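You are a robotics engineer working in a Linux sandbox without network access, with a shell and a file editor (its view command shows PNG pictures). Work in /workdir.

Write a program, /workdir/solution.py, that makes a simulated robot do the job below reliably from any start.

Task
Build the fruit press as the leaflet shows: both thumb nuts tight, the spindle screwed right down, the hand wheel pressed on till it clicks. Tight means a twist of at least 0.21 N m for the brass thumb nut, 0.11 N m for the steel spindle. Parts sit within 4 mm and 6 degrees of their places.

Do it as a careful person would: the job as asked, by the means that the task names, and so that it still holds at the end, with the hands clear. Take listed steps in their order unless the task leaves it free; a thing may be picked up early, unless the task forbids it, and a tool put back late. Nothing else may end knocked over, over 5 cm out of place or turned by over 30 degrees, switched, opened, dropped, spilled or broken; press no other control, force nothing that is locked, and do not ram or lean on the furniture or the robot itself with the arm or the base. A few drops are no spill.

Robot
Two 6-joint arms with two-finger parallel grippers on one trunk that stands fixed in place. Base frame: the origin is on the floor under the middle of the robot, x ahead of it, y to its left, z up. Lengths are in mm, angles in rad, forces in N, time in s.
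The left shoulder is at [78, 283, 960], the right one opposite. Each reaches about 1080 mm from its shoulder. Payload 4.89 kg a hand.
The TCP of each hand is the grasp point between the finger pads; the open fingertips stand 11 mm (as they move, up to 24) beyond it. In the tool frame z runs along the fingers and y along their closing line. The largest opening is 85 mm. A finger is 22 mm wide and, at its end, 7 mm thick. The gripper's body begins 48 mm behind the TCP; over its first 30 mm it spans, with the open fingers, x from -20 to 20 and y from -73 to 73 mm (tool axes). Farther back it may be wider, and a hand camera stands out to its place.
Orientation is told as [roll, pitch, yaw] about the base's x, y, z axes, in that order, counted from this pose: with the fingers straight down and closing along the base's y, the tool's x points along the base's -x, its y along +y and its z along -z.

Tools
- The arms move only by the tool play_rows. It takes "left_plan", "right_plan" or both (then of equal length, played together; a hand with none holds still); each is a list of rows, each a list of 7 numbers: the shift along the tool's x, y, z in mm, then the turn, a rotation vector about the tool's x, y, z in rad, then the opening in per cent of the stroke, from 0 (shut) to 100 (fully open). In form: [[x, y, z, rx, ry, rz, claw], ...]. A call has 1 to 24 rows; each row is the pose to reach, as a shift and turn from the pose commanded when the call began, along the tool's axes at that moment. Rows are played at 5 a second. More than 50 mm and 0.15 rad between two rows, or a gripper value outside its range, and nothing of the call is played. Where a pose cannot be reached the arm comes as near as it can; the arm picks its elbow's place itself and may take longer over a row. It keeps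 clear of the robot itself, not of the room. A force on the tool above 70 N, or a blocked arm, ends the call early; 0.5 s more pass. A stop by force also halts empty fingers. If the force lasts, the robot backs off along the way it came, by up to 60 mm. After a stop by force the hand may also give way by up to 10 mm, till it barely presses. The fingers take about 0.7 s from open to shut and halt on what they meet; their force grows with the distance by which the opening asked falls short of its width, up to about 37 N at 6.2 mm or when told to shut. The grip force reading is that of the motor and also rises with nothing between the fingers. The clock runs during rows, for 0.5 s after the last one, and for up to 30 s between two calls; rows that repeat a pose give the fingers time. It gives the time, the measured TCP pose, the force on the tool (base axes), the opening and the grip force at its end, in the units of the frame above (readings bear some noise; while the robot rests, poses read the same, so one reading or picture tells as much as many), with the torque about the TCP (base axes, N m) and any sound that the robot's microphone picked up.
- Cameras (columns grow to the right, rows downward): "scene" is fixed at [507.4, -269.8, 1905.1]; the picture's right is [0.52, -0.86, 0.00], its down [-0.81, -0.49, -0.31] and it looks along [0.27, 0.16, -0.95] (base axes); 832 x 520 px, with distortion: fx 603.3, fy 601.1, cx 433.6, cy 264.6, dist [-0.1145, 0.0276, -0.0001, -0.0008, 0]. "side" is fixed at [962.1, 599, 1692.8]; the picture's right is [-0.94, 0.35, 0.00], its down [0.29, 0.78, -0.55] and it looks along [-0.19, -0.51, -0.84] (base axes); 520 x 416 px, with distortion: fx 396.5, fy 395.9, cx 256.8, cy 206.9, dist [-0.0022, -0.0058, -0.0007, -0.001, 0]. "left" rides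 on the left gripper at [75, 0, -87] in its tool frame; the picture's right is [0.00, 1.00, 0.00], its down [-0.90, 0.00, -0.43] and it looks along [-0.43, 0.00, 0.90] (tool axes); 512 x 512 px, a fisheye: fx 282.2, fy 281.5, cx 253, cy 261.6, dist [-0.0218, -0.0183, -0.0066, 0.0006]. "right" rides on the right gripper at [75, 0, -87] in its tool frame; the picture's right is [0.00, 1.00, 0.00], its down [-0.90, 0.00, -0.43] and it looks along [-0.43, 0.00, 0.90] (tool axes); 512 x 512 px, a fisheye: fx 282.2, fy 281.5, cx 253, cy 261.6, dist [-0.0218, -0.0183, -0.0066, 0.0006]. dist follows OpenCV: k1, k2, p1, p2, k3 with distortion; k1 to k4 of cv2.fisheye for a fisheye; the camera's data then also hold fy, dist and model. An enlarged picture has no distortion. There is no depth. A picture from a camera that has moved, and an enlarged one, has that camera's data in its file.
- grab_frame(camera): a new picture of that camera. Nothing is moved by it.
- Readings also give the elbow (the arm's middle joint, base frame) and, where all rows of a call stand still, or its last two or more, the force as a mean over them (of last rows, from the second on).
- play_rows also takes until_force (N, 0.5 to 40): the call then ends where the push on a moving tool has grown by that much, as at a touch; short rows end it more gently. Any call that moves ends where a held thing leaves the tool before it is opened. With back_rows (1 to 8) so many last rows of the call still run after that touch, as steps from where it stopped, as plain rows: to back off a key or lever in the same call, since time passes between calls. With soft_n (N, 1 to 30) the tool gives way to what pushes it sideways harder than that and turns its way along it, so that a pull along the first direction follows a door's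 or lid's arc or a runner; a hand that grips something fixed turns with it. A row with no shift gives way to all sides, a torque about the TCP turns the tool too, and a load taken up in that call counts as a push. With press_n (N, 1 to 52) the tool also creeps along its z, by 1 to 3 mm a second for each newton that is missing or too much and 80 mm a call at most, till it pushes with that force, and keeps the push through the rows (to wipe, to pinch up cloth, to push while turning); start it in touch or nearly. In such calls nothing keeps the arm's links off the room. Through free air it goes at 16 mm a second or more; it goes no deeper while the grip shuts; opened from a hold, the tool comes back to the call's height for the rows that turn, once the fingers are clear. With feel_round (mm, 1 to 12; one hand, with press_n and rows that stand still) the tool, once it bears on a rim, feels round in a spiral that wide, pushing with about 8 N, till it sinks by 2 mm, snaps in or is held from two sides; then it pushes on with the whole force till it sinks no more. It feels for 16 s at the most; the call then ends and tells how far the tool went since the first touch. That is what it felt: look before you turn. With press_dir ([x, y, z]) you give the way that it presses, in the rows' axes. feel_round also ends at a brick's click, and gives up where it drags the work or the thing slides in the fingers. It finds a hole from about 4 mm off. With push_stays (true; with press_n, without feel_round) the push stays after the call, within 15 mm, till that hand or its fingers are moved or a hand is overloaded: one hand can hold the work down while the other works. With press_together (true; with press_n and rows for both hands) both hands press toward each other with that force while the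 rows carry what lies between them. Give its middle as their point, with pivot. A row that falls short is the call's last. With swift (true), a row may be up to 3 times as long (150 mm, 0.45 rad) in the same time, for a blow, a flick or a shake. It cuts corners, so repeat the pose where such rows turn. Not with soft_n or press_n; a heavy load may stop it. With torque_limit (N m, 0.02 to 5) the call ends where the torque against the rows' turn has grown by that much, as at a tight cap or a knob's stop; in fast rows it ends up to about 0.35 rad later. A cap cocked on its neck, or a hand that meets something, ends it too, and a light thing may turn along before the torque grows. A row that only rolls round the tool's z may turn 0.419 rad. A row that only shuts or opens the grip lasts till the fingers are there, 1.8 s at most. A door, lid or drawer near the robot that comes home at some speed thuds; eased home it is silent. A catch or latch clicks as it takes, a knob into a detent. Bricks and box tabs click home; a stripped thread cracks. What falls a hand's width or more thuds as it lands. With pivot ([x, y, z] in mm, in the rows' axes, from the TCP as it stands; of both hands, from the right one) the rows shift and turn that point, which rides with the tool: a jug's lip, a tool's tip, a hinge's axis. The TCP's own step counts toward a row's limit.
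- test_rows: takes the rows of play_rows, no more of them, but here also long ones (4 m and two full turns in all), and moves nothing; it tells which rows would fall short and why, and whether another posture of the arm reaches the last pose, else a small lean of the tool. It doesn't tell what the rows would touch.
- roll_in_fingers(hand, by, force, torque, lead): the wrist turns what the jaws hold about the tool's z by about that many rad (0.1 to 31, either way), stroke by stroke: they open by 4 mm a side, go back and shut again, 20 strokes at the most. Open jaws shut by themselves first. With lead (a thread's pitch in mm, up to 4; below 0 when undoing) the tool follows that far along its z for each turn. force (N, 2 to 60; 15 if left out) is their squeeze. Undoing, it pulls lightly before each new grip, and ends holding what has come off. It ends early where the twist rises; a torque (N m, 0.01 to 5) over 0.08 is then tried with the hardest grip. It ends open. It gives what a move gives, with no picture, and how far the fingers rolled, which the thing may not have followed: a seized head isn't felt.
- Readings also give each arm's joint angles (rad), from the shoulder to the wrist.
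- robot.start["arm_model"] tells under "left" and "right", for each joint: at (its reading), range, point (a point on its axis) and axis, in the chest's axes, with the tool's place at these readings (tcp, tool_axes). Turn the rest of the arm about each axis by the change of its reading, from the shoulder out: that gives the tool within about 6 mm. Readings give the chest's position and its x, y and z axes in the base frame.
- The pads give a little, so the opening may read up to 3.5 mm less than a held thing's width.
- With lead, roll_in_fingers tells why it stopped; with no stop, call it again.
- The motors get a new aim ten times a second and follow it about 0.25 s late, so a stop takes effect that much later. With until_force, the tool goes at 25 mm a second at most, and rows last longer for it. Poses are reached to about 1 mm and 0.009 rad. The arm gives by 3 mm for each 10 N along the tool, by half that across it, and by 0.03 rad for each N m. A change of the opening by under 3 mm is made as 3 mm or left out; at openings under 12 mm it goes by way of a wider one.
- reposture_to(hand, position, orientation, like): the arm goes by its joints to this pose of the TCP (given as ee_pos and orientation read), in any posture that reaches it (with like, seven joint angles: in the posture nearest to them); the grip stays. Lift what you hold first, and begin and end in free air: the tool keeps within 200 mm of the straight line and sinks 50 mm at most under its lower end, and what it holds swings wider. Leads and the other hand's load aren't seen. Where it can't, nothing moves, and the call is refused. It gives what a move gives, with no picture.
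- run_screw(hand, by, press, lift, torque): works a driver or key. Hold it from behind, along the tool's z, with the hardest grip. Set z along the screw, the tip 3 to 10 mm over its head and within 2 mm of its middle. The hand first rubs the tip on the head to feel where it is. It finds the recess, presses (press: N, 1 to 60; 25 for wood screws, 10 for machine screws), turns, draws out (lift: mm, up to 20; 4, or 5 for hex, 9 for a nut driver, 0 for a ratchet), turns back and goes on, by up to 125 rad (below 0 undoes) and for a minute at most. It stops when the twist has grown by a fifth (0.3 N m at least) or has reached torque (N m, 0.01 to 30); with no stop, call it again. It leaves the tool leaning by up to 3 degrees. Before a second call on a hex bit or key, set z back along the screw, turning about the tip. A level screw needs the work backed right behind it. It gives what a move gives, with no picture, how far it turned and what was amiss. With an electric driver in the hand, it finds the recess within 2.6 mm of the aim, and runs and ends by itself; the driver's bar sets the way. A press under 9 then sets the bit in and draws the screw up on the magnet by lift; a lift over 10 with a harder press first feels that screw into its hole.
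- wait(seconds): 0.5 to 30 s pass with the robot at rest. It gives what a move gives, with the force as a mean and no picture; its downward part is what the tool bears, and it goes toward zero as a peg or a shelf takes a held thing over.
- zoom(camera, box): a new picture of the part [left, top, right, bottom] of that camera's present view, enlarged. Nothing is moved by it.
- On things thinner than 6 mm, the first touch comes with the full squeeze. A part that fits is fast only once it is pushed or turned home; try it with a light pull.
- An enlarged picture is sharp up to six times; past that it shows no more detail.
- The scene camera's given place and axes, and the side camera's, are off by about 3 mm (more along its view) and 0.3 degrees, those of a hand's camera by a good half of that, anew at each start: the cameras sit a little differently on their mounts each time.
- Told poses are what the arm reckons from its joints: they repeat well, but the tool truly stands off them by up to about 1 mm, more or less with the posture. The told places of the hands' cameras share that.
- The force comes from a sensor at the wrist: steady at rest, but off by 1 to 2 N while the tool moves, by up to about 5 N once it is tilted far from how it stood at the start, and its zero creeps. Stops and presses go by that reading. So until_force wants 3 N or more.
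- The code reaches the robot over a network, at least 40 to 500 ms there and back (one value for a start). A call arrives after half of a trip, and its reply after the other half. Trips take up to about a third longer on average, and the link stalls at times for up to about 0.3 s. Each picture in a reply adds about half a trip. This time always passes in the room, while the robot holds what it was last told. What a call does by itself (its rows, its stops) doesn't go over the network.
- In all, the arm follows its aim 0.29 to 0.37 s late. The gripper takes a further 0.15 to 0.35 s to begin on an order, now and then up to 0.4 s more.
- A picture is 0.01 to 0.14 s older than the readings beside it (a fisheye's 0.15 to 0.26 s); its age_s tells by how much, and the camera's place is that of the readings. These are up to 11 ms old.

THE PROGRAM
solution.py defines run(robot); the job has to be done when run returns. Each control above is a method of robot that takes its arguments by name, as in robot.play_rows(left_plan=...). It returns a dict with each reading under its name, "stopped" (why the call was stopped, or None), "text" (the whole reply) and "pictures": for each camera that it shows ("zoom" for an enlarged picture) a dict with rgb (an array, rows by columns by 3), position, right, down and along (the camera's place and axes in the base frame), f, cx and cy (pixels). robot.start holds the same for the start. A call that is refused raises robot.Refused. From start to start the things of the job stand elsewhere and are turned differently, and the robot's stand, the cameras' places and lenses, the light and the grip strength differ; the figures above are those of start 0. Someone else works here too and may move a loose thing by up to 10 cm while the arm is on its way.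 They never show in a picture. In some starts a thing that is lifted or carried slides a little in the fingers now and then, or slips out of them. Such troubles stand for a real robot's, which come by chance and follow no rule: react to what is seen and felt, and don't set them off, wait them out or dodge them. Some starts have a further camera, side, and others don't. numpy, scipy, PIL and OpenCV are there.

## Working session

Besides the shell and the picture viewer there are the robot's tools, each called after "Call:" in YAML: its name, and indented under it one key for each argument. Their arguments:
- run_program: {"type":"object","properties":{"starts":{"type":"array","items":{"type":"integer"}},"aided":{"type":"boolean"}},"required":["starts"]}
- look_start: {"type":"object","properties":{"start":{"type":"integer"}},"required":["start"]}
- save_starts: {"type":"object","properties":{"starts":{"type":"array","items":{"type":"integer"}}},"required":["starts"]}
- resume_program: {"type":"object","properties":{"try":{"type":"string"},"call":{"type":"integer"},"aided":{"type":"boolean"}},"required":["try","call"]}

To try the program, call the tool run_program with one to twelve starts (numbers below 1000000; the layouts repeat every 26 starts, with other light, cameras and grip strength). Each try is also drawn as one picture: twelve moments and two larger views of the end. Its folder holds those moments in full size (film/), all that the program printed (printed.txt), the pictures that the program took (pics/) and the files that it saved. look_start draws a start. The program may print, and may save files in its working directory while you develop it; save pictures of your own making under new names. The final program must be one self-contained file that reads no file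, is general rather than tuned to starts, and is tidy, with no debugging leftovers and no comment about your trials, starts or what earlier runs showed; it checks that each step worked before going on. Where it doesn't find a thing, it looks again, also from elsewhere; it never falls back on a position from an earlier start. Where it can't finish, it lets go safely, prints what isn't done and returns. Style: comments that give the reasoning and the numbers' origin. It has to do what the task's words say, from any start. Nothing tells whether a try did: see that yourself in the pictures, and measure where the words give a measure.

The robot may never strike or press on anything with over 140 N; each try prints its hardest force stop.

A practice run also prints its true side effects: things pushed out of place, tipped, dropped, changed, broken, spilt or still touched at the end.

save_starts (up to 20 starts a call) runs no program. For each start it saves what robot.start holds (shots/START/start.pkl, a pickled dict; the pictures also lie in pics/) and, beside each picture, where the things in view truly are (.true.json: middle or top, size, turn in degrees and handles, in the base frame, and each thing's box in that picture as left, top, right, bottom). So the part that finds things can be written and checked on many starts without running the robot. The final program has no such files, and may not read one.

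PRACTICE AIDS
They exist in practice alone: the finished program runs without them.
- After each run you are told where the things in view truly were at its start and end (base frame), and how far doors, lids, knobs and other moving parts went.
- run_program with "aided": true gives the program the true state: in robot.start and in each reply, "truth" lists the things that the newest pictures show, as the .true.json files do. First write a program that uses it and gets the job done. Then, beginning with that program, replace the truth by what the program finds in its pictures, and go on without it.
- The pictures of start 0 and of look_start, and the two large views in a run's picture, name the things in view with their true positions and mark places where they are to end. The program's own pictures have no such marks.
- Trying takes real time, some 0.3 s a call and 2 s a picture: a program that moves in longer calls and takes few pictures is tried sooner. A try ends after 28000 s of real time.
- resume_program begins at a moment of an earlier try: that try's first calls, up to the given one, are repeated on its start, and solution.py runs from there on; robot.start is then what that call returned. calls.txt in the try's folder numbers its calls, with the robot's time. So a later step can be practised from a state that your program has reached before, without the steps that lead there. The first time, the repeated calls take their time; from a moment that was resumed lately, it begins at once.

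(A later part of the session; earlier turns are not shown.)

```bash
cd /workdir && cp -r src src_v5a && cat src/10_base.py src/20_shapes.py
```

```text
"""Builds the fruit press of the leaflet with two arms.

The scene camera gives a plan of the table. Every grasp and every joint is then
measured from close by with the hand's own camera, by fitting the part's edges, and
is checked afterwards by touch and by another picture. Lengths are in mm, angles in
rad, forces in N. A pose is a 4 x 4 matrix; a part's frame has its origin under its
middle and z up. The parts' sizes were measured in the hand cameras' pictures.
"""
import collections
import copy
import dataclasses
import functools
import itertools
import types

import cv2
import numpy as np
from scipy.spatial import KDTree
from scipy.spatial.transform import Rotation

TABLE_Z = 740.0
X, Y, Z = np.eye(3)


class Trouble(Exception):
    """A step did not work; the message says what was seen or felt."""


# ---------------------------------------------------------------- poses

def pose(place=(0, 0, 0), turn=(0, 0, 0)):
    """The pose at a place, turned by a rotation vector."""
    T = np.eye(4)
    T[:3, :3] = cv2.Rodrigues(np.array(turn, float))[0]
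    T[:3, 3] = place
    return T


def upright(x, y, z, yaw=0.0):
    return pose((x, y, z), yaw * Z)


def inverse(T):
    return np.linalg.inv(T)


def carry(T, points):
    return np.asarray(points, float) @ T[:3, :3].T + T[:3, 3]


def shifted(T, by):
    """T moved along the base's axes."""
    return pose(by) @ T


def turn_of(T):
    return Rotation.from_matrix(T[:3, :3]).as_rotvec()


def yaw_of(T):
    return np.arctan2(T[1, 0] - T[0, 1], T[0, 0] + T[1, 1])


def tilt_of(T):
    return np.arccos(np.clip(T[2, 2], -1, 1))


def wrap(angle, period=2 * np.pi):
    return (angle + period / 2) % period - period / 2


def length(v):
    return np.linalg.norm(v, axis=-1)


def unit(v):
    return v / np.maximum(length(v), 1e-9)[..., None]


def apart(A, B):
    """The level distance between two poses."""
    return length(A[:2, 3] - B[:2, 3])


def heading(angle):
    return np.array([np.cos(angle), np.sin(angle), 0.0])


# ---------------------------------------------------------------- shapes

def rectangle(half_x, half_y):
    return np.array([[half_x, -half_y], [half_x, half_y], [-half_x, half_y], [-half_x, -half_y]])


def polygon(radius, sides):
    """A regular polygon with its corners on that radius and a side facing +x."""
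    angles = (np.arange(sides) - 0.5) * 2 * np.pi / sides
    return radius * np.c_[np.cos(angles), np.sin(angles)]


def octagon(to_flat):
    return polygon(to_flat / np.cos(np.pi / 8), 8)


class Shape:
    """A thing's edges, to find it in pictures, and its convex solids, to keep clear of it.

    An edge sample holds a point, its tangent, the normals of the two faces that meet
    there, and whether it shows as a crease when both faces are in view. Otherwise it
    counts only where it is the outline.
    """

    def __init__(self, period=0.0, samples=4, slop=0.35):
        self.period = period            # it looks the same after this turn; 0: it is round
        self.samples = samples          # the fewest on a straight edge
        self.slop = slop                # how far from their places its edges may show, as the light falls
        self.edges = np.zeros((0, 13))
        self.rods = []                  # cylinders: their outline depends on the viewpoint
        self.planes = np.zeros((0, 4))
        self.starts = []                # each solid's first plane
        self.corners = []               # each solid's corners
        self.skin = np.zeros((0, 3))    # points all over the solids

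    def sweep(self, outline, profile, at=np.eye(4), creases=(), step=4.0):
        """Edges of a profile of (outward, z) swept round a polygon, or round the z axis.

        The profile runs anticlockwise round the material; creases are its indices.
        """
        profile = np.array(profile, float)
        along = unit(np.diff(profile, axis=0))
        faces = np.c_[along[:, 1], -along[:, 0]]
        for i, (out, z) in enumerate(profile[1:-1], 1):
            if outline is None:
                angles = np.linspace(0, 2 * np.pi, max(14, int(2 * np.pi * out / step)), endpoint=False)
                normal = np.array([heading(a) for a in angles])
                points = normal * out + z * Z
                if abs(along[i, 0]) < 1e-6 and profile[i + 1, 1] - z > 6:
                    self.rods.append((carry(at, [z * Z, profile[i + 1, 1] * Z]), out))
            else:
                corners = np.c_[outline, np.zeros(len(outline))]
                sides = np.cross(unit(np.roll(corners, -1, 0) - corners), Z)
                before = np.roll(sides, 1, 0)
                corners = corners + out * (sides + before) / (1 + (sides * before).sum(1))[:, None] + z * Z
                runs = [self._run(a, b, step) for a, b in zip(corners, np.roll(corners, -1, 0))]
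                points = np.vstack(runs)
                normal = np.repeat(sides, [len(run) for run in runs], 0)
                rise = profile[i + 1, 1] - z
                if abs(along[i, 0]) < 1e-6 and rise > 10:
                    for corner, a, b in zip(corners, sides, before):
                        self._add(at, self._run(corner, corner + rise * Z, step), Z, a, b, False)
            a, b = (normal * face[0] + Z * face[1] for face in faces[i - 1:i + 1])
            self._add(at, points, np.cross(Z, normal), a, b, i in creases)
        return self

    def line(self, start, end, step=4.0):
        """An edge that shows from anywhere above."""
        start, end = np.array(start, float), np.array(end, float)
        self._add(np.eye(4), self._run(start, end, step), unit(end - start), Z, Z, True)
        return self

    def _run(self, a, b, step):
        count = max(self.samples, int(length(b - a) / step))
        return a + (b - a) * ((np.arange(count) + 1) / (count + 1))[:, None]

    def _add(self, at, points, tangent, a, b, crease):
        ways = [np.broadcast_to(v, points.shape) @ at[:3, :3].T for v in (tangent, a, b)]
        self.edges = np.vstack([self.edges, np.c_[(carry(at, points), *ways, np.full(len(points), crease))]])

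    def solid(self, outline, low, high, at=np.eye(4), step=5.0):
        """An upright prism on a convex polygon."""
        corners = np.c_[outline, np.zeros(len(outline))]
        ahead = np.roll(corners, -1, 0)
        normals = np.vstack([np.cross(unit(ahead - corners), Z), Z, -Z]) @ at[:3, :3].T
        anchors = carry(at, np.vstack([corners, high * Z, low * Z]))
        self.starts.append(len(self.planes))
        self.corners.append(carry(at, np.vstack([corners + low * Z, corners + high * Z])))
        self.planes = np.vstack([self.planes, np.c_[normals, -(normals * anchors).sum(1)]])
        rim = np.vstack([np.linspace(a, b, int(length(b - a) / step) + 1, endpoint=False)
                         for a, b in zip(corners, ahead)])
        middle = corners.mean(0)
        depth = int(length(rim - middle).min() / step) + 1
        skin = [rim + z * Z for z in np.linspace(low, high, int((high - low) / step) + 2)]
        skin += [(middle + (rim - middle) * k / depth + z * Z)[::max(1, depth // max(k, 1))]
                 for k in range(depth) for z in (low, high)]
        self.skin = np.vstack([self.skin, carry(at, np.vstack(skin))])
        self.bounds = self.skin.min(0), self.skin.max(0)
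        self.hull = np.array(list(itertools.product(*zip(*self.bounds))))
        return self

    def box(self, xs, ys, zs, step=5.0):
        outline = rectangle(abs(xs[1] - xs[0]) / 2, abs(ys[1] - ys[0]) / 2) + [np.mean(xs), np.mean(ys)]
        return self.solid(outline, min(zs), max(zs), step=step)

    def wall(self, inner, outer, low, high, sides):
        """A ring of prisms, with these distances from the axis to its flats."""
        half = np.tan(np.pi / sides)
        piece = np.array([[inner, -inner * half], [outer, -outer * half], [outer, outer * half], [inner, inner * half]])
        for k in range(sides):
            self.solid(piece, low, high, upright(0, 0, 0, 2 * np.pi * k / sides), step=8.0)
        return self

    def distance(self, points, limit):
        """How near the points (in the shape's frame) come to the solids, up to limit."""
        points = points[((points > self.bounds[0] - limit) & (points < self.bounds[1] + limit)).all(1)]
        if not len(points):
            return limit
        heights = self.planes[:, :3] @ points.T + self.planes[:, 3:]
        return min(limit, np.maximum.reduceat(heights, self.starts).min())

    def hides(self, points, eye, skin):
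        """Which points the solids, grown by skin, hide from the eye (all in the shape's frame)."""
        if not self.starts:
            return np.zeros(len(points), bool)
        height = self.planes[:, :3] @ points.T + self.planes[:, 3:] - skin
        slope = self.planes[:, :3] @ (eye - points).T
        crossing = -height / np.where(np.abs(slope) < 1e-9, 1e-9, slope)
        enters = np.maximum.reduceat(np.where(slope <= -1e-9, crossing, 0), self.starts)
        leaves = np.minimum.reduceat(np.where(slope > -1e-9, crossing, 1), self.starts)
        return (np.maximum(enters, 0) < np.minimum(leaves, 0.9)).any(0)     # short of the camera's own housing

    def outline(self, eye):
        """Points and tangents of the edges that face the eye (in the shape's frame)."""
        points, tangents, a, b = (self.edges[:, k:k + 3] for k in (0, 3, 6, 9))
        sight = unit(eye - points)
        front_a, front_b = (a * sight).sum(1) > 0, (b * sight).sum(1) > 0
        shown = (front_a != front_b) | (front_a & front_b & (self.edges[:, 12] > 0))
        points, tangents = [points[shown]], [tangents[shown]]
        for ends, radius in self.rods:
            axis = unit(ends[1] - ends[0])
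            across = np.cross(axis, eye - ends[0])
            if length(across) > 2.5 * radius:
                near = radius / length(across)
                for side in (1, -1):
                    out = side * np.sqrt(1 - near ** 2) * unit(across) + near * np.cross(unit(across), axis)
                    points.append(self._run(*ends, 1.2 + length(ends[1] - ends[0]) / 60) + radius * out)
                    tangents.append(np.tile(axis, (len(points[-1]), 1)))
        return np.vstack(points), np.vstack(tangents)


def slab(height, bevel=0.4, low=0.0, out=0.0):
    """The profile of a flat part with a bevelled top edge; its top's edge is index 3."""
    return [(out - 1, low), (out, low), (out, height - bevel), (out - bevel, height), (out - bevel - 1, height)]


def hole(radius, top):
    """The profile of a hole's mouth; its edge is index 1."""
    return [(radius + 1, top), (radius, top), (radius, top - 1)]


# Heights are counted from each part's own foot.
POST_X, SHOULDER, STUD_TOP = 85.0, 165.0, 199.0
FLOOR, BOSS = 36.0, 42.0                # the pan's floor and the octagon on it
RING_H, SLOT_R, SLOT_FLOOR = 16.0, 50.0, 3.0
STAVE_H, HOOP_H, HOOP_ROOF = 95.0, 14.0, 3.0
PLATE_H, BAR_H, BUSH_H, NUT_H, NUT_R = 104.0, 18.0, 21.0, 14.0, 14.65
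COLLAR_LOW, COLLAR_TOP, SPINDLE_H, COLLAR_R = 38.0, 54.0, 66.0, 12.9
WHEEL_H, BLOCK_H, BLOCK_HOLE = 22.0, 33.0, pose(6 * Z)
RACK_H, RACK_SLOTS = 20.0, [pose((0, y, 8)) for y in (-63, -21, 21, 63)]
TABLE_HALF = np.array([350.0, 600.0])


def pan_shape():
    """The posts stand on the x axis and the spout points along -y."""
    pan = Shape(2 * np.pi)
    pan.sweep(None, [(100, 30), (102.3, 31), (104.1, 47.6), (103.2, 48.8), (101, 48.8)], step=6)
    pan.edges = pan.edges[(np.abs(pan.edges[:, 0]) > 20) | (pan.edges[:, 1] > 0)]
    pan.sweep(octagon(40), [(0, FLOOR), (0, BOSS), (-1, BOSS)], creases=[1])
    for side in (1, -1):
        at = pose(side * POST_X * X)
        pan.sweep(None, [(6, 90), (7.5, 90), (7.5, SHOULDER), (6, SHOULDER)], at, creases=[2])
        pan.sweep(None, [(3, SHOULDER), (3.8, SHOULDER), (3.8, 196.5), (3, STUD_TOP), (2, STUD_TOP)], at, creases=[3])
        pan.solid(polygon(7.5, 12), FLOOR, SHOULDER, at).solid(polygon(3.8, 8), SHOULDER, STUD_TOP - 0.5, at)
        pan.line((side * 14, -106, 47), (side * 14, -126, 47))
    pan.edges = pan.edges[np.abs(pan.edges[:, 2] - 90) > 0.1]
    pan.line((-11, -126, FLOOR), (11, -126, FLOOR))
    pan.solid(polygon(102, 24), 30, FLOOR, step=12).solid(octagon(40), FLOOR, BOSS, step=12)
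    pan.solid(polygon(94, 16), 0, 30, step=12)      # round all the feet
    return pan.wall(100.3, 103, FLOOR, 48.5, 24).box((-14, 14), (-126, -102), (33, 47))


def ring_shape():
    ring = Shape(np.pi / 4)
    ring.sweep(octagon(50), [(0, 0), (9, 0), (9, RING_H), (-9, RING_H), (-9, 0), (0, 0)], creases=[2, 3])
    for k in range(8):
        ring.sweep(rectangle(5.45, 16.5), hole(0, RING_H), upright(0, 0, 0, k * np.pi / 4) @ pose(SLOT_R * X),
                   creases=[1], step=7)
    return ring.wall(41, 59, 0, RING_H, 8)


def stave_shape():
    """Seen edge-on, only its short edges tell where it is along its width, so they get many samples."""
    stave = Shape(np.pi, samples=14)
    profile = [(-3, 0), (-1.5, 0), (0, 1.5), (0, STAVE_H - 1.5), (-1.5, STAVE_H), (-3, STAVE_H)]
    stave.sweep(rectangle(15, 4), profile, creases=[3, 4], step=2.5)
    return stave.solid(rectangle(15, 4), 1.5, STAVE_H - 1.5).solid(rectangle(13.5, 2.5), 0, STAVE_H)


def hoop_shape():
    """Its outer wall mirrors the table and hardly shows; of its 1.2 mm bevels either edge may."""
    hoop = Shape(slop=0.9).sweep(None, [(59.5, 13), (59.5, HOOP_H), (43, HOOP_H), (43, 13)], creases=[1, 2])
    return hoop.sweep(None, [(42.3, 1), (42.3, 0), (44, 0)]).wall(42.6, 59.8, 0, HOOP_H - 0.5, 24)


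def plate_shape():
    plate = Shape().sweep(None, [(39, 0), (39.9, 0), (39.9, 13), (39, 13)], creases=[1, 2])
    plate.sweep(None, [(18, 16), (18, 16.8), (9, 20)], creases=[1])
    plate.sweep(None, [(10, 19), (9, 20), (9, PLATE_H - 1.5), (8, PLATE_H), (6, PLATE_H)], creases=[3])
    return plate.solid(polygon(40, 20), 0, 13, step=8).solid(polygon(9, 12), 13, PLATE_H - 0.5)


def bar_shape():
    bar = Shape(np.pi).sweep(rectangle(100, 14), slab(BAR_H), creases=[3])
    for side in (1, -1):
        bar.sweep(None, hole(4.8, BAR_H), pose(side * POST_X * X), creases=[1])
    bar.sweep(None, [(12, BAR_H), (12, BUSH_H), (7.3, BUSH_H), (6.3, BUSH_H - 1)], creases=[1, 2], step=2.5)
    return bar.solid(rectangle(100, 14), 0, BAR_H).solid(polygon(12, 12), BAR_H, BUSH_H)


def nut_shape():
    """A hub under a knurled disc."""
    profile = [(4.3, 1), (4.3, 0), (8, 0), (8, 4.5), (14, 4.5), (NUT_R, 5.2), (NUT_R, 13.3), (14.1, NUT_H),
               (4.3, NUT_H), (4.3, 13)]
    nut = Shape().sweep(None, profile, creases=[1, 2, 4, 7, 8], step=2)
    return nut.solid(polygon(14.5, 16), 5, NUT_H - 0.3).solid(polygon(8, 12), 0, 5)


def hub_shape():
    """Only the end of a nut's hub."""
    return Shape().sweep(None, [(6.7, 0), (7.7, 0), (7.7, 1)], creases=[1], step=1.5)


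def spindle_shape():
    """A plain tip, the thread, the collar, and the pin for the wheel."""
    spindle = Shape(slop=0.6).sweep(None, [(3, 0), (4.2, 0), (4.2, 1)], step=1.5)
    profile = [(6, COLLAR_LOW), (COLLAR_R, COLLAR_LOW), (COLLAR_R, COLLAR_TOP), (6, COLLAR_TOP)]
    spindle.sweep(None, profile, creases=[2], step=1.5)
    spindle.sweep(None, [(6, 65), (5, SPINDLE_H), (4, SPINDLE_H)], creases=[1], step=1.5)
    for radius, low, high in ((4.5, 1, 8), (5.7, 8, COLLAR_LOW), (6, COLLAR_TOP, SPINDLE_H - 1)):
        spindle.rods.append((np.array([low * Z, high * Z]), radius))
        spindle.solid(polygon(radius, 12), low, high)
    return spindle.solid(polygon(COLLAR_R, 16), COLLAR_LOW, COLLAR_TOP)


def wheel_shape():
    tube = [(37.2 + 4.7 * np.cos(a), 4.5 + 4.6 * np.sin(a)) for a in np.arange(-5, 14) * np.pi / 8]
    wheel = Shape(slop=0.6).sweep(None, tube)
    wheel.sweep(None, [(13, 9), (12.6, 10), (12.6, 20.2), (11.6, 21.8), (8, WHEEL_H + 0.5), (0, 23)], step=2.5)
    return wheel.wall(34.5, 39.8, 1.2, 7.8, 16).solid(polygon(12.4, 12), 0, 21).solid(polygon(34, 12), 4, 4.5, step=10)


def block_shape():
    block = Shape(np.pi / 2).sweep(rectangle(25, 25), slab(BLOCK_H), creases=[3])
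    block.sweep(rectangle(7, 7), hole(0, BLOCK_H), creases=[1])
    return block.wall(7, 25, 0, BLOCK_H, 4)


def rack_shape(slots=()):
    rack = Shape(np.pi).sweep(rectangle(28.3, 85.6), slab(RACK_H), creases=[3])
    for slot in slots:
        rack.sweep(rectangle(15, 4), slab(STAVE_H, 1.5), slot, creases=[3]).solid(rectangle(15, 4), 0, STAVE_H - 1, slot)
    return rack.solid(rectangle(28.3, 85.6), 0, RACK_H, step=8)


def leaflet_shape():
    """The room taken by the leaflet's stand, with 12 mm to spare; the origin is its lower edge's middle."""
    return Shape().solid(np.array([[-14, 0], [220, 0], [138, 280]]), -222, 222, pose(turn=X * np.pi / 2), step=40)


def print_shape():
    """The leaflet's edges and the lines between its 4 x 3 panels. It faces -x and leans back by 28 degrees."""
    sheet, up = Shape(2 * np.pi), unit(np.array([142.0, 0, 264]))
    for height in (0, 88, 177, 266, 300):
        sheet.line(height * up - 205 * Y, height * up + 205 * Y, step=10)
    for y in (-209, -101, 0, 101, 209):
        sheet.line(y * Y, y * Y + 266 * up, step=8)
    return sheet


def table_shape():
    """Only its four edges."""
    table = Shape(np.pi)
    corners = np.c_[rectangle(*TABLE_HALF), np.zeros(4)]
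    for k, (start, end) in enumerate(zip(corners, np.roll(corners, -1, 0))):
        table.corners.append(np.array([start, end, start * 1.02 - 30 * Z, end * 1.02 - 30 * Z]))
        if k:                           # the far edge meets the wall and hardly shows
            table.line(start, end, step=10)
    return table


SHAPES = {"pan": pan_shape(), "ring": ring_shape(), "stave": stave_shape(), "hoop": hoop_shape(),
          "plate": plate_shape(), "bar": bar_shape(), "nut": nut_shape(), "spindle": spindle_shape(),
          "wheel": wheel_shape(), "block": block_shape(), "rack": rack_shape(), "leaflet": leaflet_shape(),
          "full rack": rack_shape(RACK_SLOTS), "hub": hub_shape(), "print": print_shape(), "table": table_shape()}


# ---------------------------------------------------------------- the gripper, in tool axes

FULL_GAP = 85.3
CAMERA = pose((75, 0, -87))
CAMERA[:3, :3] = np.array([[0, 1, 0], [-0.9026, 0, -0.4305], [-0.4305, 0, 0.9026]]).T


def fingertip(gap):
    """How far the tips stand beyond the TCP: they swing on 57.5 mm links, from 11 mm when open."""
    return np.sqrt(57.5 ** 2 - (gap / 2 - 5.5) ** 2) - 32.9


GRIPPERS = {}


def gripper_shape(gap):
    """The hand with its camera at this opening; its edges are those of the pads."""
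    gap = min(round(gap), FULL_GAP) if gap < FULL_GAP - 0.5 else FULL_GAP
    if gap not in GRIPPERS:
        g, t = gap / 2, fingertip(gap)
        hand = Shape()
        for s in (1, -1):
            hand.box((-11, 11), (s * g, s * (g + 7)), (t - 37.5, t), step=4)
            hand.box((-7.5, 7.5), (s * (g + 7), s * (g + 13.5)), (t - 40, t - 6))
            hand.box((-16, 16), (s * (g + 1), s * (g + 14)), (t - 56, t - 39), step=6)
            elbow = np.array([s * (57 + 0.22 * g), -65 - 0.45 * g])
            links = ((s * (g + 14), t - 46), (s * (g + 27), t - 50), 13.5), \
                    ((s * (g + 27), t - 50), elbow, 13.5), ((s * (g + 7), t - 52), (s * 13, -80), 19.5)
            for start, end, half in links:
                start, end = np.array(start), np.array(end)
                way = unit(end - start)
                axes = np.array([way, [-way[1], way[0]]])
                outline = rectangle(length(end - start) / 2 + 3, 7) @ axes + (start + end) / 2
                hand.solid(outline, -half, half, pose(turn=np.ones(3) * 2 * np.pi / 27 ** 0.5), step=6)
        hand.box((-15, 15), (-24, 24), (-80, -48), step=7).box((-20, 20), (-44, 44), (-95, -62), step=7)
        hand.solid(polygon(39, 16), -200, -95, step=9).box((-56, -31), (-18, 18), (-120, -80), step=7)
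        hand.solid(rectangle(16, 15), -27, -1, CAMERA, step=7).box((35, 70), (-8, 8), (-124, -100), step=8)
        GRIPPERS[gap] = hand
    return GRIPPERS[gap]


def pads_shape():
    """The open pads' edges that the hand's camera sees: a gauge for how it sits on its mount."""
    pads, g, t = Shape(), FULL_GAP / 2, fingertip(FULL_GAP)
    for s in (1, -1):
        for start, end in (((-11, g, t - 36), (-11, g, t - 5)), ((-6, g, t), (6, g, t)),
                           ((11, g + 1.25, t - 37), (11, g + 1.25, t - 5)),
                           ((11, g + 6.6, t - 37), (11, g + 6.6, t - 5)),
                           ((11, g + 1.3, t - 37.2), (11, g + 6.6, t - 37.2)),
                           ((9.8, g, t - 1.2), (9.8, g + 6.6, t - 1.2))):
            pads.line(np.array(start) * [1, s, 1], np.array(end) * [1, s, 1], step=1.2)
    pads.edges[:, 6:12] = np.tile(-Z, 2)
    return pads
```

```bash
cd /workdir && cat src/30_vision.py src/40_arm.py
```

```text
# ---------------------------------------------------------------- pictures

def sample(image, pixels):
    """Bilinear values at pixels (... x 2); zero outside the image."""
    flat = np.clip(pixels, -1e4, 1e4).reshape(-1, 2).astype(np.float32)
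    padded = np.resize(flat, (len(flat) // 512 + 1, 512, 2))
    values = cv2.remap(image, padded, None, cv2.INTER_LINEAR)
    return values.reshape(-1, *image.shape[2:])[:len(flat)].reshape(*pixels.shape[:-1], *image.shape[2:])


def edge_field(image, blur, faint=1.2):
    """Per pixel (cos, sin) of twice the edge's direction, fading out under a slope of faint.

    All clear edges count alike, so that neither the light nor the colours matter.
    """
    dx, dy = (cv2.Sobel(image, cv2.CV_32F, k, 1 - k, scale=1 / 8) for k in (1, 0))
    xx, yy, xy = ((a * b).mean(2) for a, b in ((dx, dx), (dy, dy), (dx, dy)))
    power = xx + yy
    local = cv2.GaussianBlur(power, (0, 0), 2.5)    # dividing by it thins wide, soft edges
    field = np.dstack([xx - yy, 2 * xy]) / (0.6 * power + 0.4 * local + faint ** 2)[..., None]
    return cv2.GaussianBlur(field, (0, 0), blur)


def doubled(tangents):
    """What edge_field gives on edges that run along these 2-D tangents."""
    t = unit(tangents)
    return np.stack([t[..., 1] ** 2 - t[..., 0] ** 2, -2 * t[..., 0] * t[..., 1]], -1)


def camera_pose(picture):
    T = pose(picture["position"])
    T[:3, :3] = Rotation.from_matrix(np.array([picture[k] for k in ("right", "down", "along")]).T).as_matrix()
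    return T


def in_sight(shape, T, eye, others):
    """The edge points and tangents of a shape at T that neither it nor the others hide from the eye."""
    points, tangents = shape.outline(carry(inverse(T), eye))
    points, tangents = carry(T, points), tangents @ T[:3, :3].T
    for other, at, skin in [(shape, T, -0.45)] + [(*other, 0.8) for other in others]:
        shown = ~other.hides(carry(inverse(at), points), carry(inverse(at), eye), skin)
        points, tangents = points[shown], tangents[shown]
    return points, tangents


class View:
    """An undistorted picture with its camera; a hand's view also knows the tool's pose."""

    def __init__(self, rgb, camera, f, centre, known=None):
        self.rgb, self.f, self.centre = rgb, f, np.array(centre, float)
        self.camera, self.tool, self.blockers = camera, None, []
        self.known = np.ones(rgb.shape[:2], np.float32) if known is None else known
        # The root evens out the grain and the contrast between dark and bright places.
        self.image = cv2.GaussianBlur(16 * np.sqrt(rgb.astype(np.float32)), (0, 0), 0.8)
        self.fields = {}

    @property
    def eye(self):
        return self.camera[:3, 3]

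    def project(self, points):
        local = (points - self.eye) @ self.camera[:3, :3]
        return local[..., :2] / np.maximum(local[..., 2:], 1e-3) * self.f + self.centre

    def inside(self, pixels):
        return sample(self.known, pixels) > 0.99

    def pixel_size(self, point):
        return (point - self.eye) @ self.camera[:3, 2] / self.f

    def field(self, shrink):
        if shrink not in self.fields:
            small = cv2.resize(self.image, None, fx=1 / shrink, fy=1 / shrink, interpolation=cv2.INTER_AREA)
            self.fields[shrink] = edge_field(small, 0.8)
        return self.fields[shrink]

    def visible(self, shape, T, others=()):
        """The edge points and tangents of a shape at T that show in the picture."""
        points, tangents = in_sight(shape, T, self.eye, [*others, *self.blockers])
        inside = self.inside(self.project(points))
        return points[inside], tangents[inside]

    def weight(self, shape, T, others=()):
        """How much a match counts: in full if 60 % of the outline shows, for a few edges fit by chance."""
        return min(1, 0.4 + len(self.visible(shape, T, others)[0]) / len(shape.outline(carry(inverse(T), self.eye))[0]))

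    def without(self, others):
        """The same view with these shapes blanked out, so that they are not taken for something else."""
        view = copy.copy(self)
        view.known = self.known.copy()
        for shape, T in others:
            for corners in shape.corners:
                points = carry(T, corners)
                if ((points - self.eye) @ self.camera[:3, 2]).min() > 20:
                    hull = cv2.convexHull(np.int32(self.project(points)))
                    cv2.fillConvexPoly(view.known, hull, 0)
                    cv2.polylines(view.known, [hull], True, 0, int(4 / self.pixel_size(points[0])) + 1)
        return view

    def plan(self, low, size, cell, z):
        """The picture laid flat on the plane at height z, with where it is known; rows run along y."""
        xs, ys = (low[k] + cell * np.arange(size[k]) for k in (0, 1))
        points = np.stack([*np.meshgrid(xs, ys), np.full(size[::-1], z)], -1)
        coarse = cell / self.pixel_size(points[size[1] // 2, size[0] // 2])
        image = cv2.GaussianBlur(self.image, (0, 0), coarse / 2.5) if coarse > 2 else self.image
        pixels = self.project(points)
        return sample(image, pixels), cv2.erode(np.uint8(self.inside(pixels)), np.ones((5, 5)))


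def stitch(pictures):
    """One view from enlarged pictures of one camera; they share its axes, but not their exposure."""
    f = np.median([p["f"] for p in pictures])
    boxes = np.array([(np.array([[0, 0], p["rgb"].shape[1::-1]]) - [p["cx"], p["cy"]]) * f / p["f"] for p in pictures])
    centre = -boxes[:, 0].min(0)
    size = tuple(int(n) for n in boxes[:, 1].max(0) + centre)
    total, weight = np.zeros((*size[::-1], 3), np.float32), np.zeros(size[::-1], np.float32)
    for p in pictures:
        scale = f / p["f"]
        warp = np.c_[scale * np.eye(2), centre - scale * np.array([p["cx"], p["cy"]])]
        ramps = [np.clip(np.minimum(np.arange(n), np.arange(n)[::-1]) - 2, 0, 40) for n in p["rgb"].shape[:2]]
        share = cv2.warpAffine(np.outer(*ramps).astype(np.float32), warp, size)
        tile = cv2.warpAffine(p["rgb"].astype(np.float32), warp, size)
        shared = (share > 0) & (weight > 0)
        if shared.sum() > 500:
            tile *= np.median(total[shared] / weight[shared, None] / np.maximum(tile[shared], 1), 0)
        total += tile * share[..., None]
        weight += share
    known = cv2.erode(np.float32(weight > 0), np.ones((7, 7)))
    return View(total / np.maximum(weight, 1e-6)[..., None], camera_pose(pictures[0]), f, centre, known)


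# ---------------------------------------------------------------- finding shapes in pictures

def spot(view, shape, rest, low, high, yaws=None, cell=2.0, count=6):
    """Likely poses, best first, of a shape that lies as in rest anywhere between low and high.

    Its edges are matched, height by height, with the picture laid flat at that height.
    """
    middle = np.r_[(np.array(low) + high) / 2, TABLE_Z]
    eye = carry(inverse(rest), Z * (view.eye[2] - TABLE_Z))
    points, tangents = shape.outline(eye)
    keep = ~shape.hides(points, eye, -0.45)
    points, tangents = carry(rest, points[keep]), tangents[keep] @ rest[:3, :3].T
    # Heights are lumped as far as the slant of the view allows: one cell of parallax.
    slant = (length(middle[:2] - view.eye[:2]) + length(np.subtract(high, low)) / 3) / (view.eye[2] - TABLE_Z)
    layers = np.round(points[:, 2] * slant / (2 * cell))
    half = int(length(points[:, :2]).max() / cell) + 2
    origin = np.array(low) - half * cell
    size = [cv2.getOptimalDFTSize(int((high[k] - low[k]) / cell) + 2 * half + 1) for k in (0, 1)]
    spectra = {}
    for layer in np.unique(layers):
        flat, known = view.plan(origin, size, cell, TABLE_Z + points[layers == layer, 2].mean())
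        spectra[layer] = cv2.dft(edge_field(flat, 0.7, 2.5) * known[..., None])
    if yaws is None:
        period = shape.period if abs(rest[2, 2]) > 0.9 else 2 * np.pi
        yaws = np.linspace(0, period, int(period * half / 2.5) + 1, endpoint=False)
    span = tuple(slice(half, half + int((high[k] - low[k]) / cell) + 1) for k in (1, 0))
    best = best_yaw = None
    for yaw in yaws:
        turn = upright(0, 0, 0, yaw)
        cells = np.round(carry(turn, points)[:, :2] / cell).astype(int)
        ways = doubled(carry(turn, tangents)[:, :2])
        total = 0
        for layer, spectrum in spectra.items():
            kernel, own = np.zeros_like(spectrum), layers == layer
            np.add.at(kernel, (cells[own, 1], cells[own, 0]), ways[own])
            total = total + cv2.mulSpectrums(spectrum, cv2.dft(kernel), 0, conjB=True)
        score = cv2.idft(total, flags=cv2.DFT_SCALE)[span][..., 0] / len(points)
        if best is None:
            best, best_yaw = score.copy(), np.full(score.shape, yaw)
        best_yaw[score > best] = yaw
        best = np.maximum(best, score)
    rows, columns = np.nonzero(best >= cv2.dilate(best, np.ones((7, 7))))
    order = np.argsort(-best[rows, columns])[:count]
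    return [upright(low[0] + cell * c, low[1] + cell * r, TABLE_Z, best_yaw[r, c]) @ rest
            for r, c in zip(rows[order], columns[order])]


def spot_ribbed(view, shape, rest, low, high):
    """The likeliest pose of a ribbed steel shape that lies as in rest, and how much it stands out (0 to 1).

    Steel mirrors the table, so its outline may be faint. But ribs and highlights fill its silhouette
    with fine detail, while the table and the shadows on it are smooth.
    """
    half = int(length(carry(rest, shape.hull)[:, :2]).max()) + 9        # all in cells of 1 mm
    size = [int(high[k] - low[k]) + 2 * half + 1 for k in (0, 1)]
    flat, known = view.plan(np.array(low) - half, size, 1.0, TABLE_Z + rest[2, 3])
    if not known.any():
        return None, 0.0
    detail = cv2.GaussianBlur(length(flat - cv2.GaussianBlur(flat, (0, 0), 1.0)) ** 2, (0, 0), 0.7)
    grain = np.median(detail[known > 0])
    busy = np.float32(known * detail / (detail + 3 * grain + 4))
    best = None, 0.0
    for yaw in np.radians(np.arange(0, 360, 5)):
        inside = np.zeros((2 * half + 1, 2 * half + 1), np.uint8)
        for corners in shape.corners:
            points = carry(upright(half, half, 0, yaw) @ rest, corners)[:, :2]
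            cv2.fillConvexPoly(inside, cv2.convexHull(np.int32(16 * points)), 1, shift=4)
        away = cv2.distanceTransform(1 - inside, cv2.DIST_L2, 5)
        around = (away > 2.5) & (away < 8)
        kernel = np.float32(inside / inside.sum() - around / around.sum())
        _, score, _, (column, row) = cv2.minMaxLoc(cv2.matchTemplate(busy, kernel, cv2.TM_CCORR))
        best = best_of([best, (upright(low[0] + column, low[1] + row, TABLE_Z, yaw) @ rest, score)])
    return best


def flows(view, points, frame):
    """Pixels that the points move per mm along, and per rad about, the frame's axes: n x 2 x 6."""
    axes, arms = frame[:3, :3].T, points - frame[:3, 3]
    moves = [np.broadcast_to(axis, points.shape) for axis in axes] + [np.cross(axis, arms) for axis in axes]
    pixels = view.project(points)
    return np.stack([(view.project(points + 1e-4 * move) - pixels) / 1e-4 for move in moves], -1)


def nudged(T, frame, change):
    return frame @ pose(change[:3], change[3:]) @ inverse(frame) @ T


def settle(view, shape, T, frame, spans, others, shrink=16):
    """The best match on a grid of shifts and turns of the frame, within spans; coarse at first, then finer."""
    points, tangents = view.visible(shape, T, others)
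    if len(points) < 12:
        return T
    thin = slice(None, None, len(points) // 250 + 1)
    points, tangents = points[thin], tangents[thin]
    ways = doubled(view.project(points + 0.1 * tangents) - view.project(points))
    reach = np.sqrt((flows(view, points, frame) ** 2).sum(1).mean(0)) * spans      # in pixels
    while shrink > 1 and np.prod(2 * np.floor(reach / (0.75 * shrink)) + 1) < 8000:
        shrink //= 2
    steps = np.floor(reach / (1.5 * shrink)).astype(int)
    grids = [np.arange(-n, n + 1) / max(n, 1) * span for n, span in zip(steps, spans)]
    shifts = np.array(list(itertools.product(*grids[:3]))) @ frame[:3, :3].T
    found = []
    for turn in itertools.product(*grids[3:]):
        turned = carry(nudged(np.eye(4), frame, np.r_[0, 0, 0, turn]), points)
        pixels = (view.project(turned + shifts[:, None]) + 0.5) / shrink - 0.5
        scores = (sample(view.field(shrink), pixels) * ways).sum(2).mean(1)
        found.append((scores.max(), np.r_[shifts[scores.argmax()] @ frame[:3, :3], turn]))
    T = nudged(T, frame, max(found, key=lambda pair: pair[0])[1])
    return T if shrink == 1 else settle(view, shape, T, frame, spans / np.maximum(steps, 1), others, shrink // 2)


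def nearest_edges(view, points, tangents, reach):
    """Each point's normal in the picture, how far along it an edge lies, and how clear that is (0 to 1)."""
    pixels = view.project(points)
    along = unit(view.project(points + 0.1 * tangents) - pixels)
    normals = along[:, ::-1] * [1, -1]
    offsets = np.arange(-reach - 1, reach + 1.01, 0.5)
    line = sum(sample(view.image, (pixels + k * along)[:, None] + offsets[:, None] * normals[:, None])
               for k in (-2, 0, 2)) / 3
    slope, offsets = length(line[:, 2:] - line[:, :-2]), offsets[1:-1]
    peak = (slope[:, 1:-1] >= slope[:, 2:]) & (slope[:, 1:-1] >= slope[:, :-2])
    k = np.argmax(peak * slope[:, 1:-1] * np.exp(-0.5 * (offsets[1:-1] / reach) ** 2), 1)
    n = np.arange(len(k))
    a, b, c = slope[n, k], slope[n, k + 1], slope[n, k + 2]
    offset = offsets[k + 1] + 0.25 * np.clip((a - c) / np.minimum(a - 2 * b + c, -1e-6), -2, 2)
    return normals, offset, peak[n, k] * b ** 2 / (b ** 2 + 16)


def fit(view, shape, T, spans, frame=None, others=()):
    """The pose near T that fits the picture best, and the share of its edges that were found.

    spans are how far it may be off: three shifts and three turns of the frame (its own if none).
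    """
    spans = np.array(spans, float)
    frame = T if frame is None else frame
    start = T
    T = settle(view, shape, T, frame, spans, others)
    for reach in (5, 3, 2):
        points, tangents = view.visible(shape, T, others)
        if len(points) < 12:
            return start, 0.0
        normals, offset, clear = nearest_edges(view, points, tangents, reach)
        slopes = np.einsum("ni,nik->nk", normals, flows(view, points, frame)) * spans
        moved = inverse(frame) @ T @ inverse(start) @ frame
        so_far = np.r_[moved[:3, 3], turn_of(moved)] / np.maximum(spans, 1e-9) * (spans > 0)
        change = np.zeros(6)
        for _ in range(6):
            # Neighbouring samples err together, so all of them count as 40, good to a pixel each.
            weight = clear / (1 + ((offset - slopes @ change) / (0.35 * reach)) ** 2) * min(1, 40 / len(points))
            change = np.linalg.solve(slopes.T * weight @ slopes + 4 * np.eye(6), slopes.T * weight @ offset - 4 * so_far)
        T = nudged(T, frame, change * spans)
    points, tangents = view.visible(shape, T, others)
    if len(points) < 12:
        return start, 0.0
    tolerance = max(1.2, shape.slop / view.pixel_size(T[:3, 3]))
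    _, offset, clear = nearest_edges(view, points, tangents, max(5, int(2 * tolerance)))
    # An edge that is seen end-on has all its samples in one spot, and counts for little.
    broadside = np.minimum(0.3, length(np.cross(tangents, unit(points - view.eye))))
    return T, float(np.average(clear / (1 + (offset / tolerance) ** 4), weights=broadside + 1e-6))


def best_of(fits):
    return max(fits, key=lambda pair: pair[1])


def refit(view, shape, T, spans, frame, others, rivals, doubt=0.0):
    """As fit. A fit that starts from one of the rival poses is believed only if it is clearly better.

    With doubt it has to be better by so much more where it is turned by 0.04 rad or over.
    """
    near = fit(view, shape, T, spans, frame, others)
    far = best_of(fit(view, shape, rival, spans, frame, others) for rival in rivals)
    for _ in range(2):      # a fit keeps somewhat near its start
        far = fit(view, shape, far[0], spans, frame, others)
    turned = min(1, length(turn_of(inverse(near[0]) @ far[0])) / 0.04)
    return far if far[1] > near[1] + 0.05 + doubt * turned else near


# ---------------------------------------------------------------- the arms

# Link lengths, from the joints' axes in robot.start["arm_model"].
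UPPER_ARM, FOREARM, WRIST_SIDE, WRIST_LINK, TOOL_LENGTH = 425.0, 392.0, 127.0, 100.0, 242.0
ROLL_LIMIT = 3.0        # the last joint ends at 3.05
ROW_MM, ROW_RAD, MAX_ROWS = 40.0, 0.13, 20      # under play_rows' limits, and under half a turn a call


def tool_axes(facing, lean=0.0):
    """The tool turned so that its camera looks toward facing, the fingers leaning that way by lean."""
    return pose(turn=facing * Z) @ pose(turn=-lean * Y) @ pose(turn=np.pi * Y)


class Arm:
    """One arm: what it reaches, how it moves, and its camera."""

    def __init__(self, robot, side):
        self.robot, self.side = robot, side
        self.sign = 1 if side == "left" else -1
        start = robot.start
        self.base = np.array(start["chest position"]) + start["arm_model"][side]["point"][0]
        self.lens = (start["pictures"].get(side) or robot.grab_frame(camera=side)["pictures"][side])
        self.mount = CAMERA
        self.bias, self.biases = np.zeros(3), []    # from the pose readings to the camera's steadier ones
        self.sag = 0.0                              # how much lower the tool truly is than it is told
        self.reply = start
        self.aim = self.measured                    # the commanded pose, from which rows are counted
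        self.opening = self.gap
        self.adrift = False                         # a stop or a press has left the aim uncertain
        self.held, self.hold = None, None           # the thing in the fingers and its pose in tool axes
        self.slid = 0.0                             # how far it has slid there
        self.width = FULL_GAP - 10                  # of what the fingers last went for
        self.parking = pose((340, self.sign * 560, 1050)) @ tool_axes(0)    # out of the cameras' way

    # -- readings

    @property
    def measured(self):
        T = pose(self.reply[self.side + "_ee_pos"] + self.bias - self.sag * Z)
        T[:3, :3] = Rotation.from_euler("xyz", self.reply[self.side + "_orientation"]).as_matrix() * [-1, 1, -1]
        return T

    @property
    def gap(self):
        return self.reply[self.side + "_finger_gap"]

    @property
    def grips(self):
        """Whether the fingers are shut on that width; the pads give by up to 3.5 mm."""
        return self.opening == 0 and -4 < self.gap - self.width < 2.5

    @property
    def force(self):
        return np.array(self.reply[self.side + "_wrist_force"])

    @property
    def torque(self):
        return np.array(self.reply[self.side + "_ft_torque"])

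    # -- kinematics, in the posture the arms start in: elbow up, wrist ahead

    def _wrist(self, place, along):
        """The wrist's middle from the base, the normal of the arm's plane, and the last link's way."""
        wrist = place - TOOL_LENGTH * along - self.base
        swing = np.arctan2(wrist[1], wrist[0]) + self.sign * np.arcsin(min(1, WRIST_SIDE / length(wrist[:2])))
        normal = heading(swing + np.pi / 2)
        return wrist, normal, unit(np.cross(along, normal))

    def roll(self, T):
        """The last joint's angle at this tool pose."""
        link = self._wrist(T[:3, 3], T[:3, 2])[2]
        return np.arctan2(T[:3, 1] @ link, -T[:3, 0] @ link)

    def spare(self, T):
        """By how many mm the arm is short of full stretch; below 0 where it cannot take the pose."""
        wrist, normal, link = self._wrist(T[:3, 3], T[:3, 2])
        stretch = length(wrist - WRIST_LINK * link + self.sign * WRIST_SIDE * normal)
        if abs(T[:3, 2] @ normal) > 0.92 or abs(self.roll(T)) > ROLL_LIMIT or stretch < 200:
            return -100.0
        return UPPER_ARM + FOREARM - stretch

    def joints(self, T):
        """Middles of the balls, 58 mm in radius, that cover the wrist and the end of the forearm."""
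        wrist, normal, link = self._wrist(T[:3, 3], T[:3, 2])
        second = wrist - WRIST_LINK * link
        first = second + self.sign * WRIST_SIDE * normal
        stretch = min(length(first), UPPER_ARM + FOREARM - 1)
        bend = np.arccos((UPPER_ARM ** 2 + stretch ** 2 - FOREARM ** 2) / (2 * UPPER_ARM * stretch))
        elbow = carry(pose(turn=-bend * normal), UPPER_ARM * unit(first))
        chain = [wrist, second, first, first + 0.6 * (elbow - first)]
        return self.base + np.vstack([np.linspace(a, b, 4) for a, b in zip(chain, chain[1:])])

    def between(self, A, B, mm=ROW_MM, rad=ROW_RAD):
        """Poses from A (left out) to B on a straight line, the last joint never passing its stop."""
        rolls = self.roll(A), self.roll(B)
        swing = np.arccos(np.clip(A[:3, 2] @ B[:3, 2], -1, 1))
        count = int(max(length(B[:3, 3] - A[:3, 3]) / mm, swing / rad, abs(rolls[1] - rolls[0]) / rad)) + 1
        while True:
            poses = [A]
            for s in np.arange(1, count) / count:
                T = pose(A[:3, 3] + s * (B[:3, 3] - A[:3, 3]))
                along = unit(A[:3, 2] + s * (B[:3, 2] - A[:3, 2]))
                link = self._wrist(T[:3, 3], along)[2]
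                x = carry(pose(turn=(rolls[0] + s * (rolls[1] - rolls[0])) * along), -link)
                T[:3, :3] = np.c_[x, np.cross(along, x), along]
                poses.append(T)
            poses.append(B)
            if count > 150 or all(length(turn_of(inverse(a) @ b)) < 1.1 * rad for a, b in zip(poses, poses[1:])):
                return poses[1:]
            count += 1 + count // 4

    def within_reach(self, T, spare=14.0):
        """T, drawn toward the arm's base as far as it has to be."""
        for _ in range(8):
            short = spare - self.spare(T)
            if short <= 0 or short > 100 + spare - 1e-6:
                break
            T = shifted(T, unit((self.base - T[:3, 3]) * [1, 1, 0]) * (short + 1))
        return T

    def farthest(self, T, way, most):
        """T shifted along a way by as much as the arm reaches, up to most."""
        steps = (shifted(T, by * way) for by in np.linspace(most, 0, int(most / 5) + 2))
        return next((step for step in steps if self.spare(step) > 5), T)

    # -- moving

    def rows(self, poses):
        steps = [inverse(self.aim) @ T for T in poses]
        share = float(np.clip(100 * self.opening / 85, 0, 100))
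        return [[*map(float, step[:3, 3]), *map(float, turn_of(step)), share] for step in steps]

    def heard(self, reply, aim=None):
        """Takes in a reply; aim is the commanded pose if the call ran through freely."""
        self.reply = reply
        if aim is None:
            self.aim, self.adrift = self.measured, True
        else:
            self.aim = aim

    def play(self, poses, **options):
        """Plays the poses as rows; gives why it stopped, or None."""
        for first in range(0, len(poses), MAX_ROWS):
            part = poses[first:first + MAX_ROWS]
            reply = self.robot.play_rows(**{self.side + "_plan": self.rows(part)}, **options)
            yielding = "press_n" in options or "soft_n" in options
            self.heard(reply, None if reply["stopped"] or yielding else part[-1])
            if reply["stopped"]:
                return reply["stopped"]
        return None

    def move(self, *goals, mm=ROW_MM, rad=ROW_RAD, **options):
        """Goes to the goals in turn. The arm lags by two rows, so it waits that long at each."""
        poses = [self.aim]
        for goal in goals:
            poses += self.between(poses[-1], goal, mm, rad) + [goal] * 2
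        return self.play(poses[1:], **options)

    def free_move(self, *goals, **options):
        """A move through free air. The pose read at its end tells where the aim truly is."""
        stopped = self.move(*goals, **options)
        if stopped:
            raise Trouble(f"the {self.side} arm was stopped on its way: {stopped}")
        # A reading errs by 0.3 mm, so a sure aim takes over only a quarter of the difference.
        miss = inverse(self.aim) @ self.measured
        share = 1.0 if self.adrift or length(miss[:3, 3]) > 1.5 else 0.25
        self.aim, self.adrift = self.aim @ pose(share * miss[:3, 3], share * turn_of(miss)), False

    def set_gap(self, opening, rows=4):
        self.opening = opening
        return self.play([self.aim] * rows)

    # -- its camera

    def look(self, groups, margin):
        """A view made of one enlarged picture for each group of points, with a margin round them."""
        view = self._view([self._zoom(carry(inverse(self.aim @ self.mount), points), margin) for points in groups])
        self.aim, self.adrift = view.tool, False    # moves are counted from where the picture was truly taken
        return view

    def _zoom(self, local, margin):
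        off_axis = np.minimum(np.arctan2(length(local[:, :2]), local[:, 2]), 0.85)
        pixels = self.lens["f"] * off_axis[:, None] * unit(local[:, :2]) + [self.lens["cx"], self.lens["cy"]]
        border = self.lens["f"] * margin / length(local)[:, None]
        low, high = (pixels - border).min(0), (pixels + border).max(0)
        half = max(43, (high - low).max() / 2)      # past six times, a box of 86 pixels, a picture gains nothing
        box = np.clip([(low + high) / 2 - half, (low + high) / 2 + half], 0, self.lens["rgb"].shape[1::-1])
        return self.robot.zoom(camera=self.side, box=[int(edge) for edge in box.ravel()])["pictures"]["zoom"]

    def _view(self, pictures):
        first = pictures[0]
        view = stitch(pictures) if len(pictures) > 1 else \
            View(first["rgb"], camera_pose(first), first["f"], (first["cx"], first["cy"]))
        told = view.camera @ inverse(CAMERA)
        view.tool = shifted(told, -self.sag * Z)
        view.camera = view.tool @ self.mount
        view.blockers = [(gripper_shape(self.gap), view.tool)]
        miss = told[:3, 3] - self.reply[self.side + "_ee_pos"]
        if length(miss) < 2.5:
            self.biases.append(miss)
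            self.bias = np.median(self.biases, 0)
        return view

    def level(self, excess):
        """Takes in that a thing of known height showed this much too high: the arm is lower than it was thought."""
        excess = np.clip(self.sag + excess, -3, 3) - self.sag
        self.sag += excess
        self.aim = shifted(self.aim, -excess * Z)

    def calibrate(self):
        """The camera sits some 2 mm off its told place; its picture of the open pads tells how."""
        pads = pads_shape()
        local = carry(inverse(CAMERA), pads.edges[:, :3])
        view = self._view([self._zoom(local[side * local[:, 0] > 0], 7.0) for side in (1, -1)])
        view.camera, view.blockers = CAMERA, []
        T, _ = fit(view, pads, np.eye(4), [6, 6, 6, 0, 0, 0])
        T, quality = fit(view, pads, T, [1.5, 1.5, 1.5, 0.004, 0.004, 0.004])
        if quality > 0.55:
            self.mount = inverse(T) @ CAMERA
        return quality > 0.55
```

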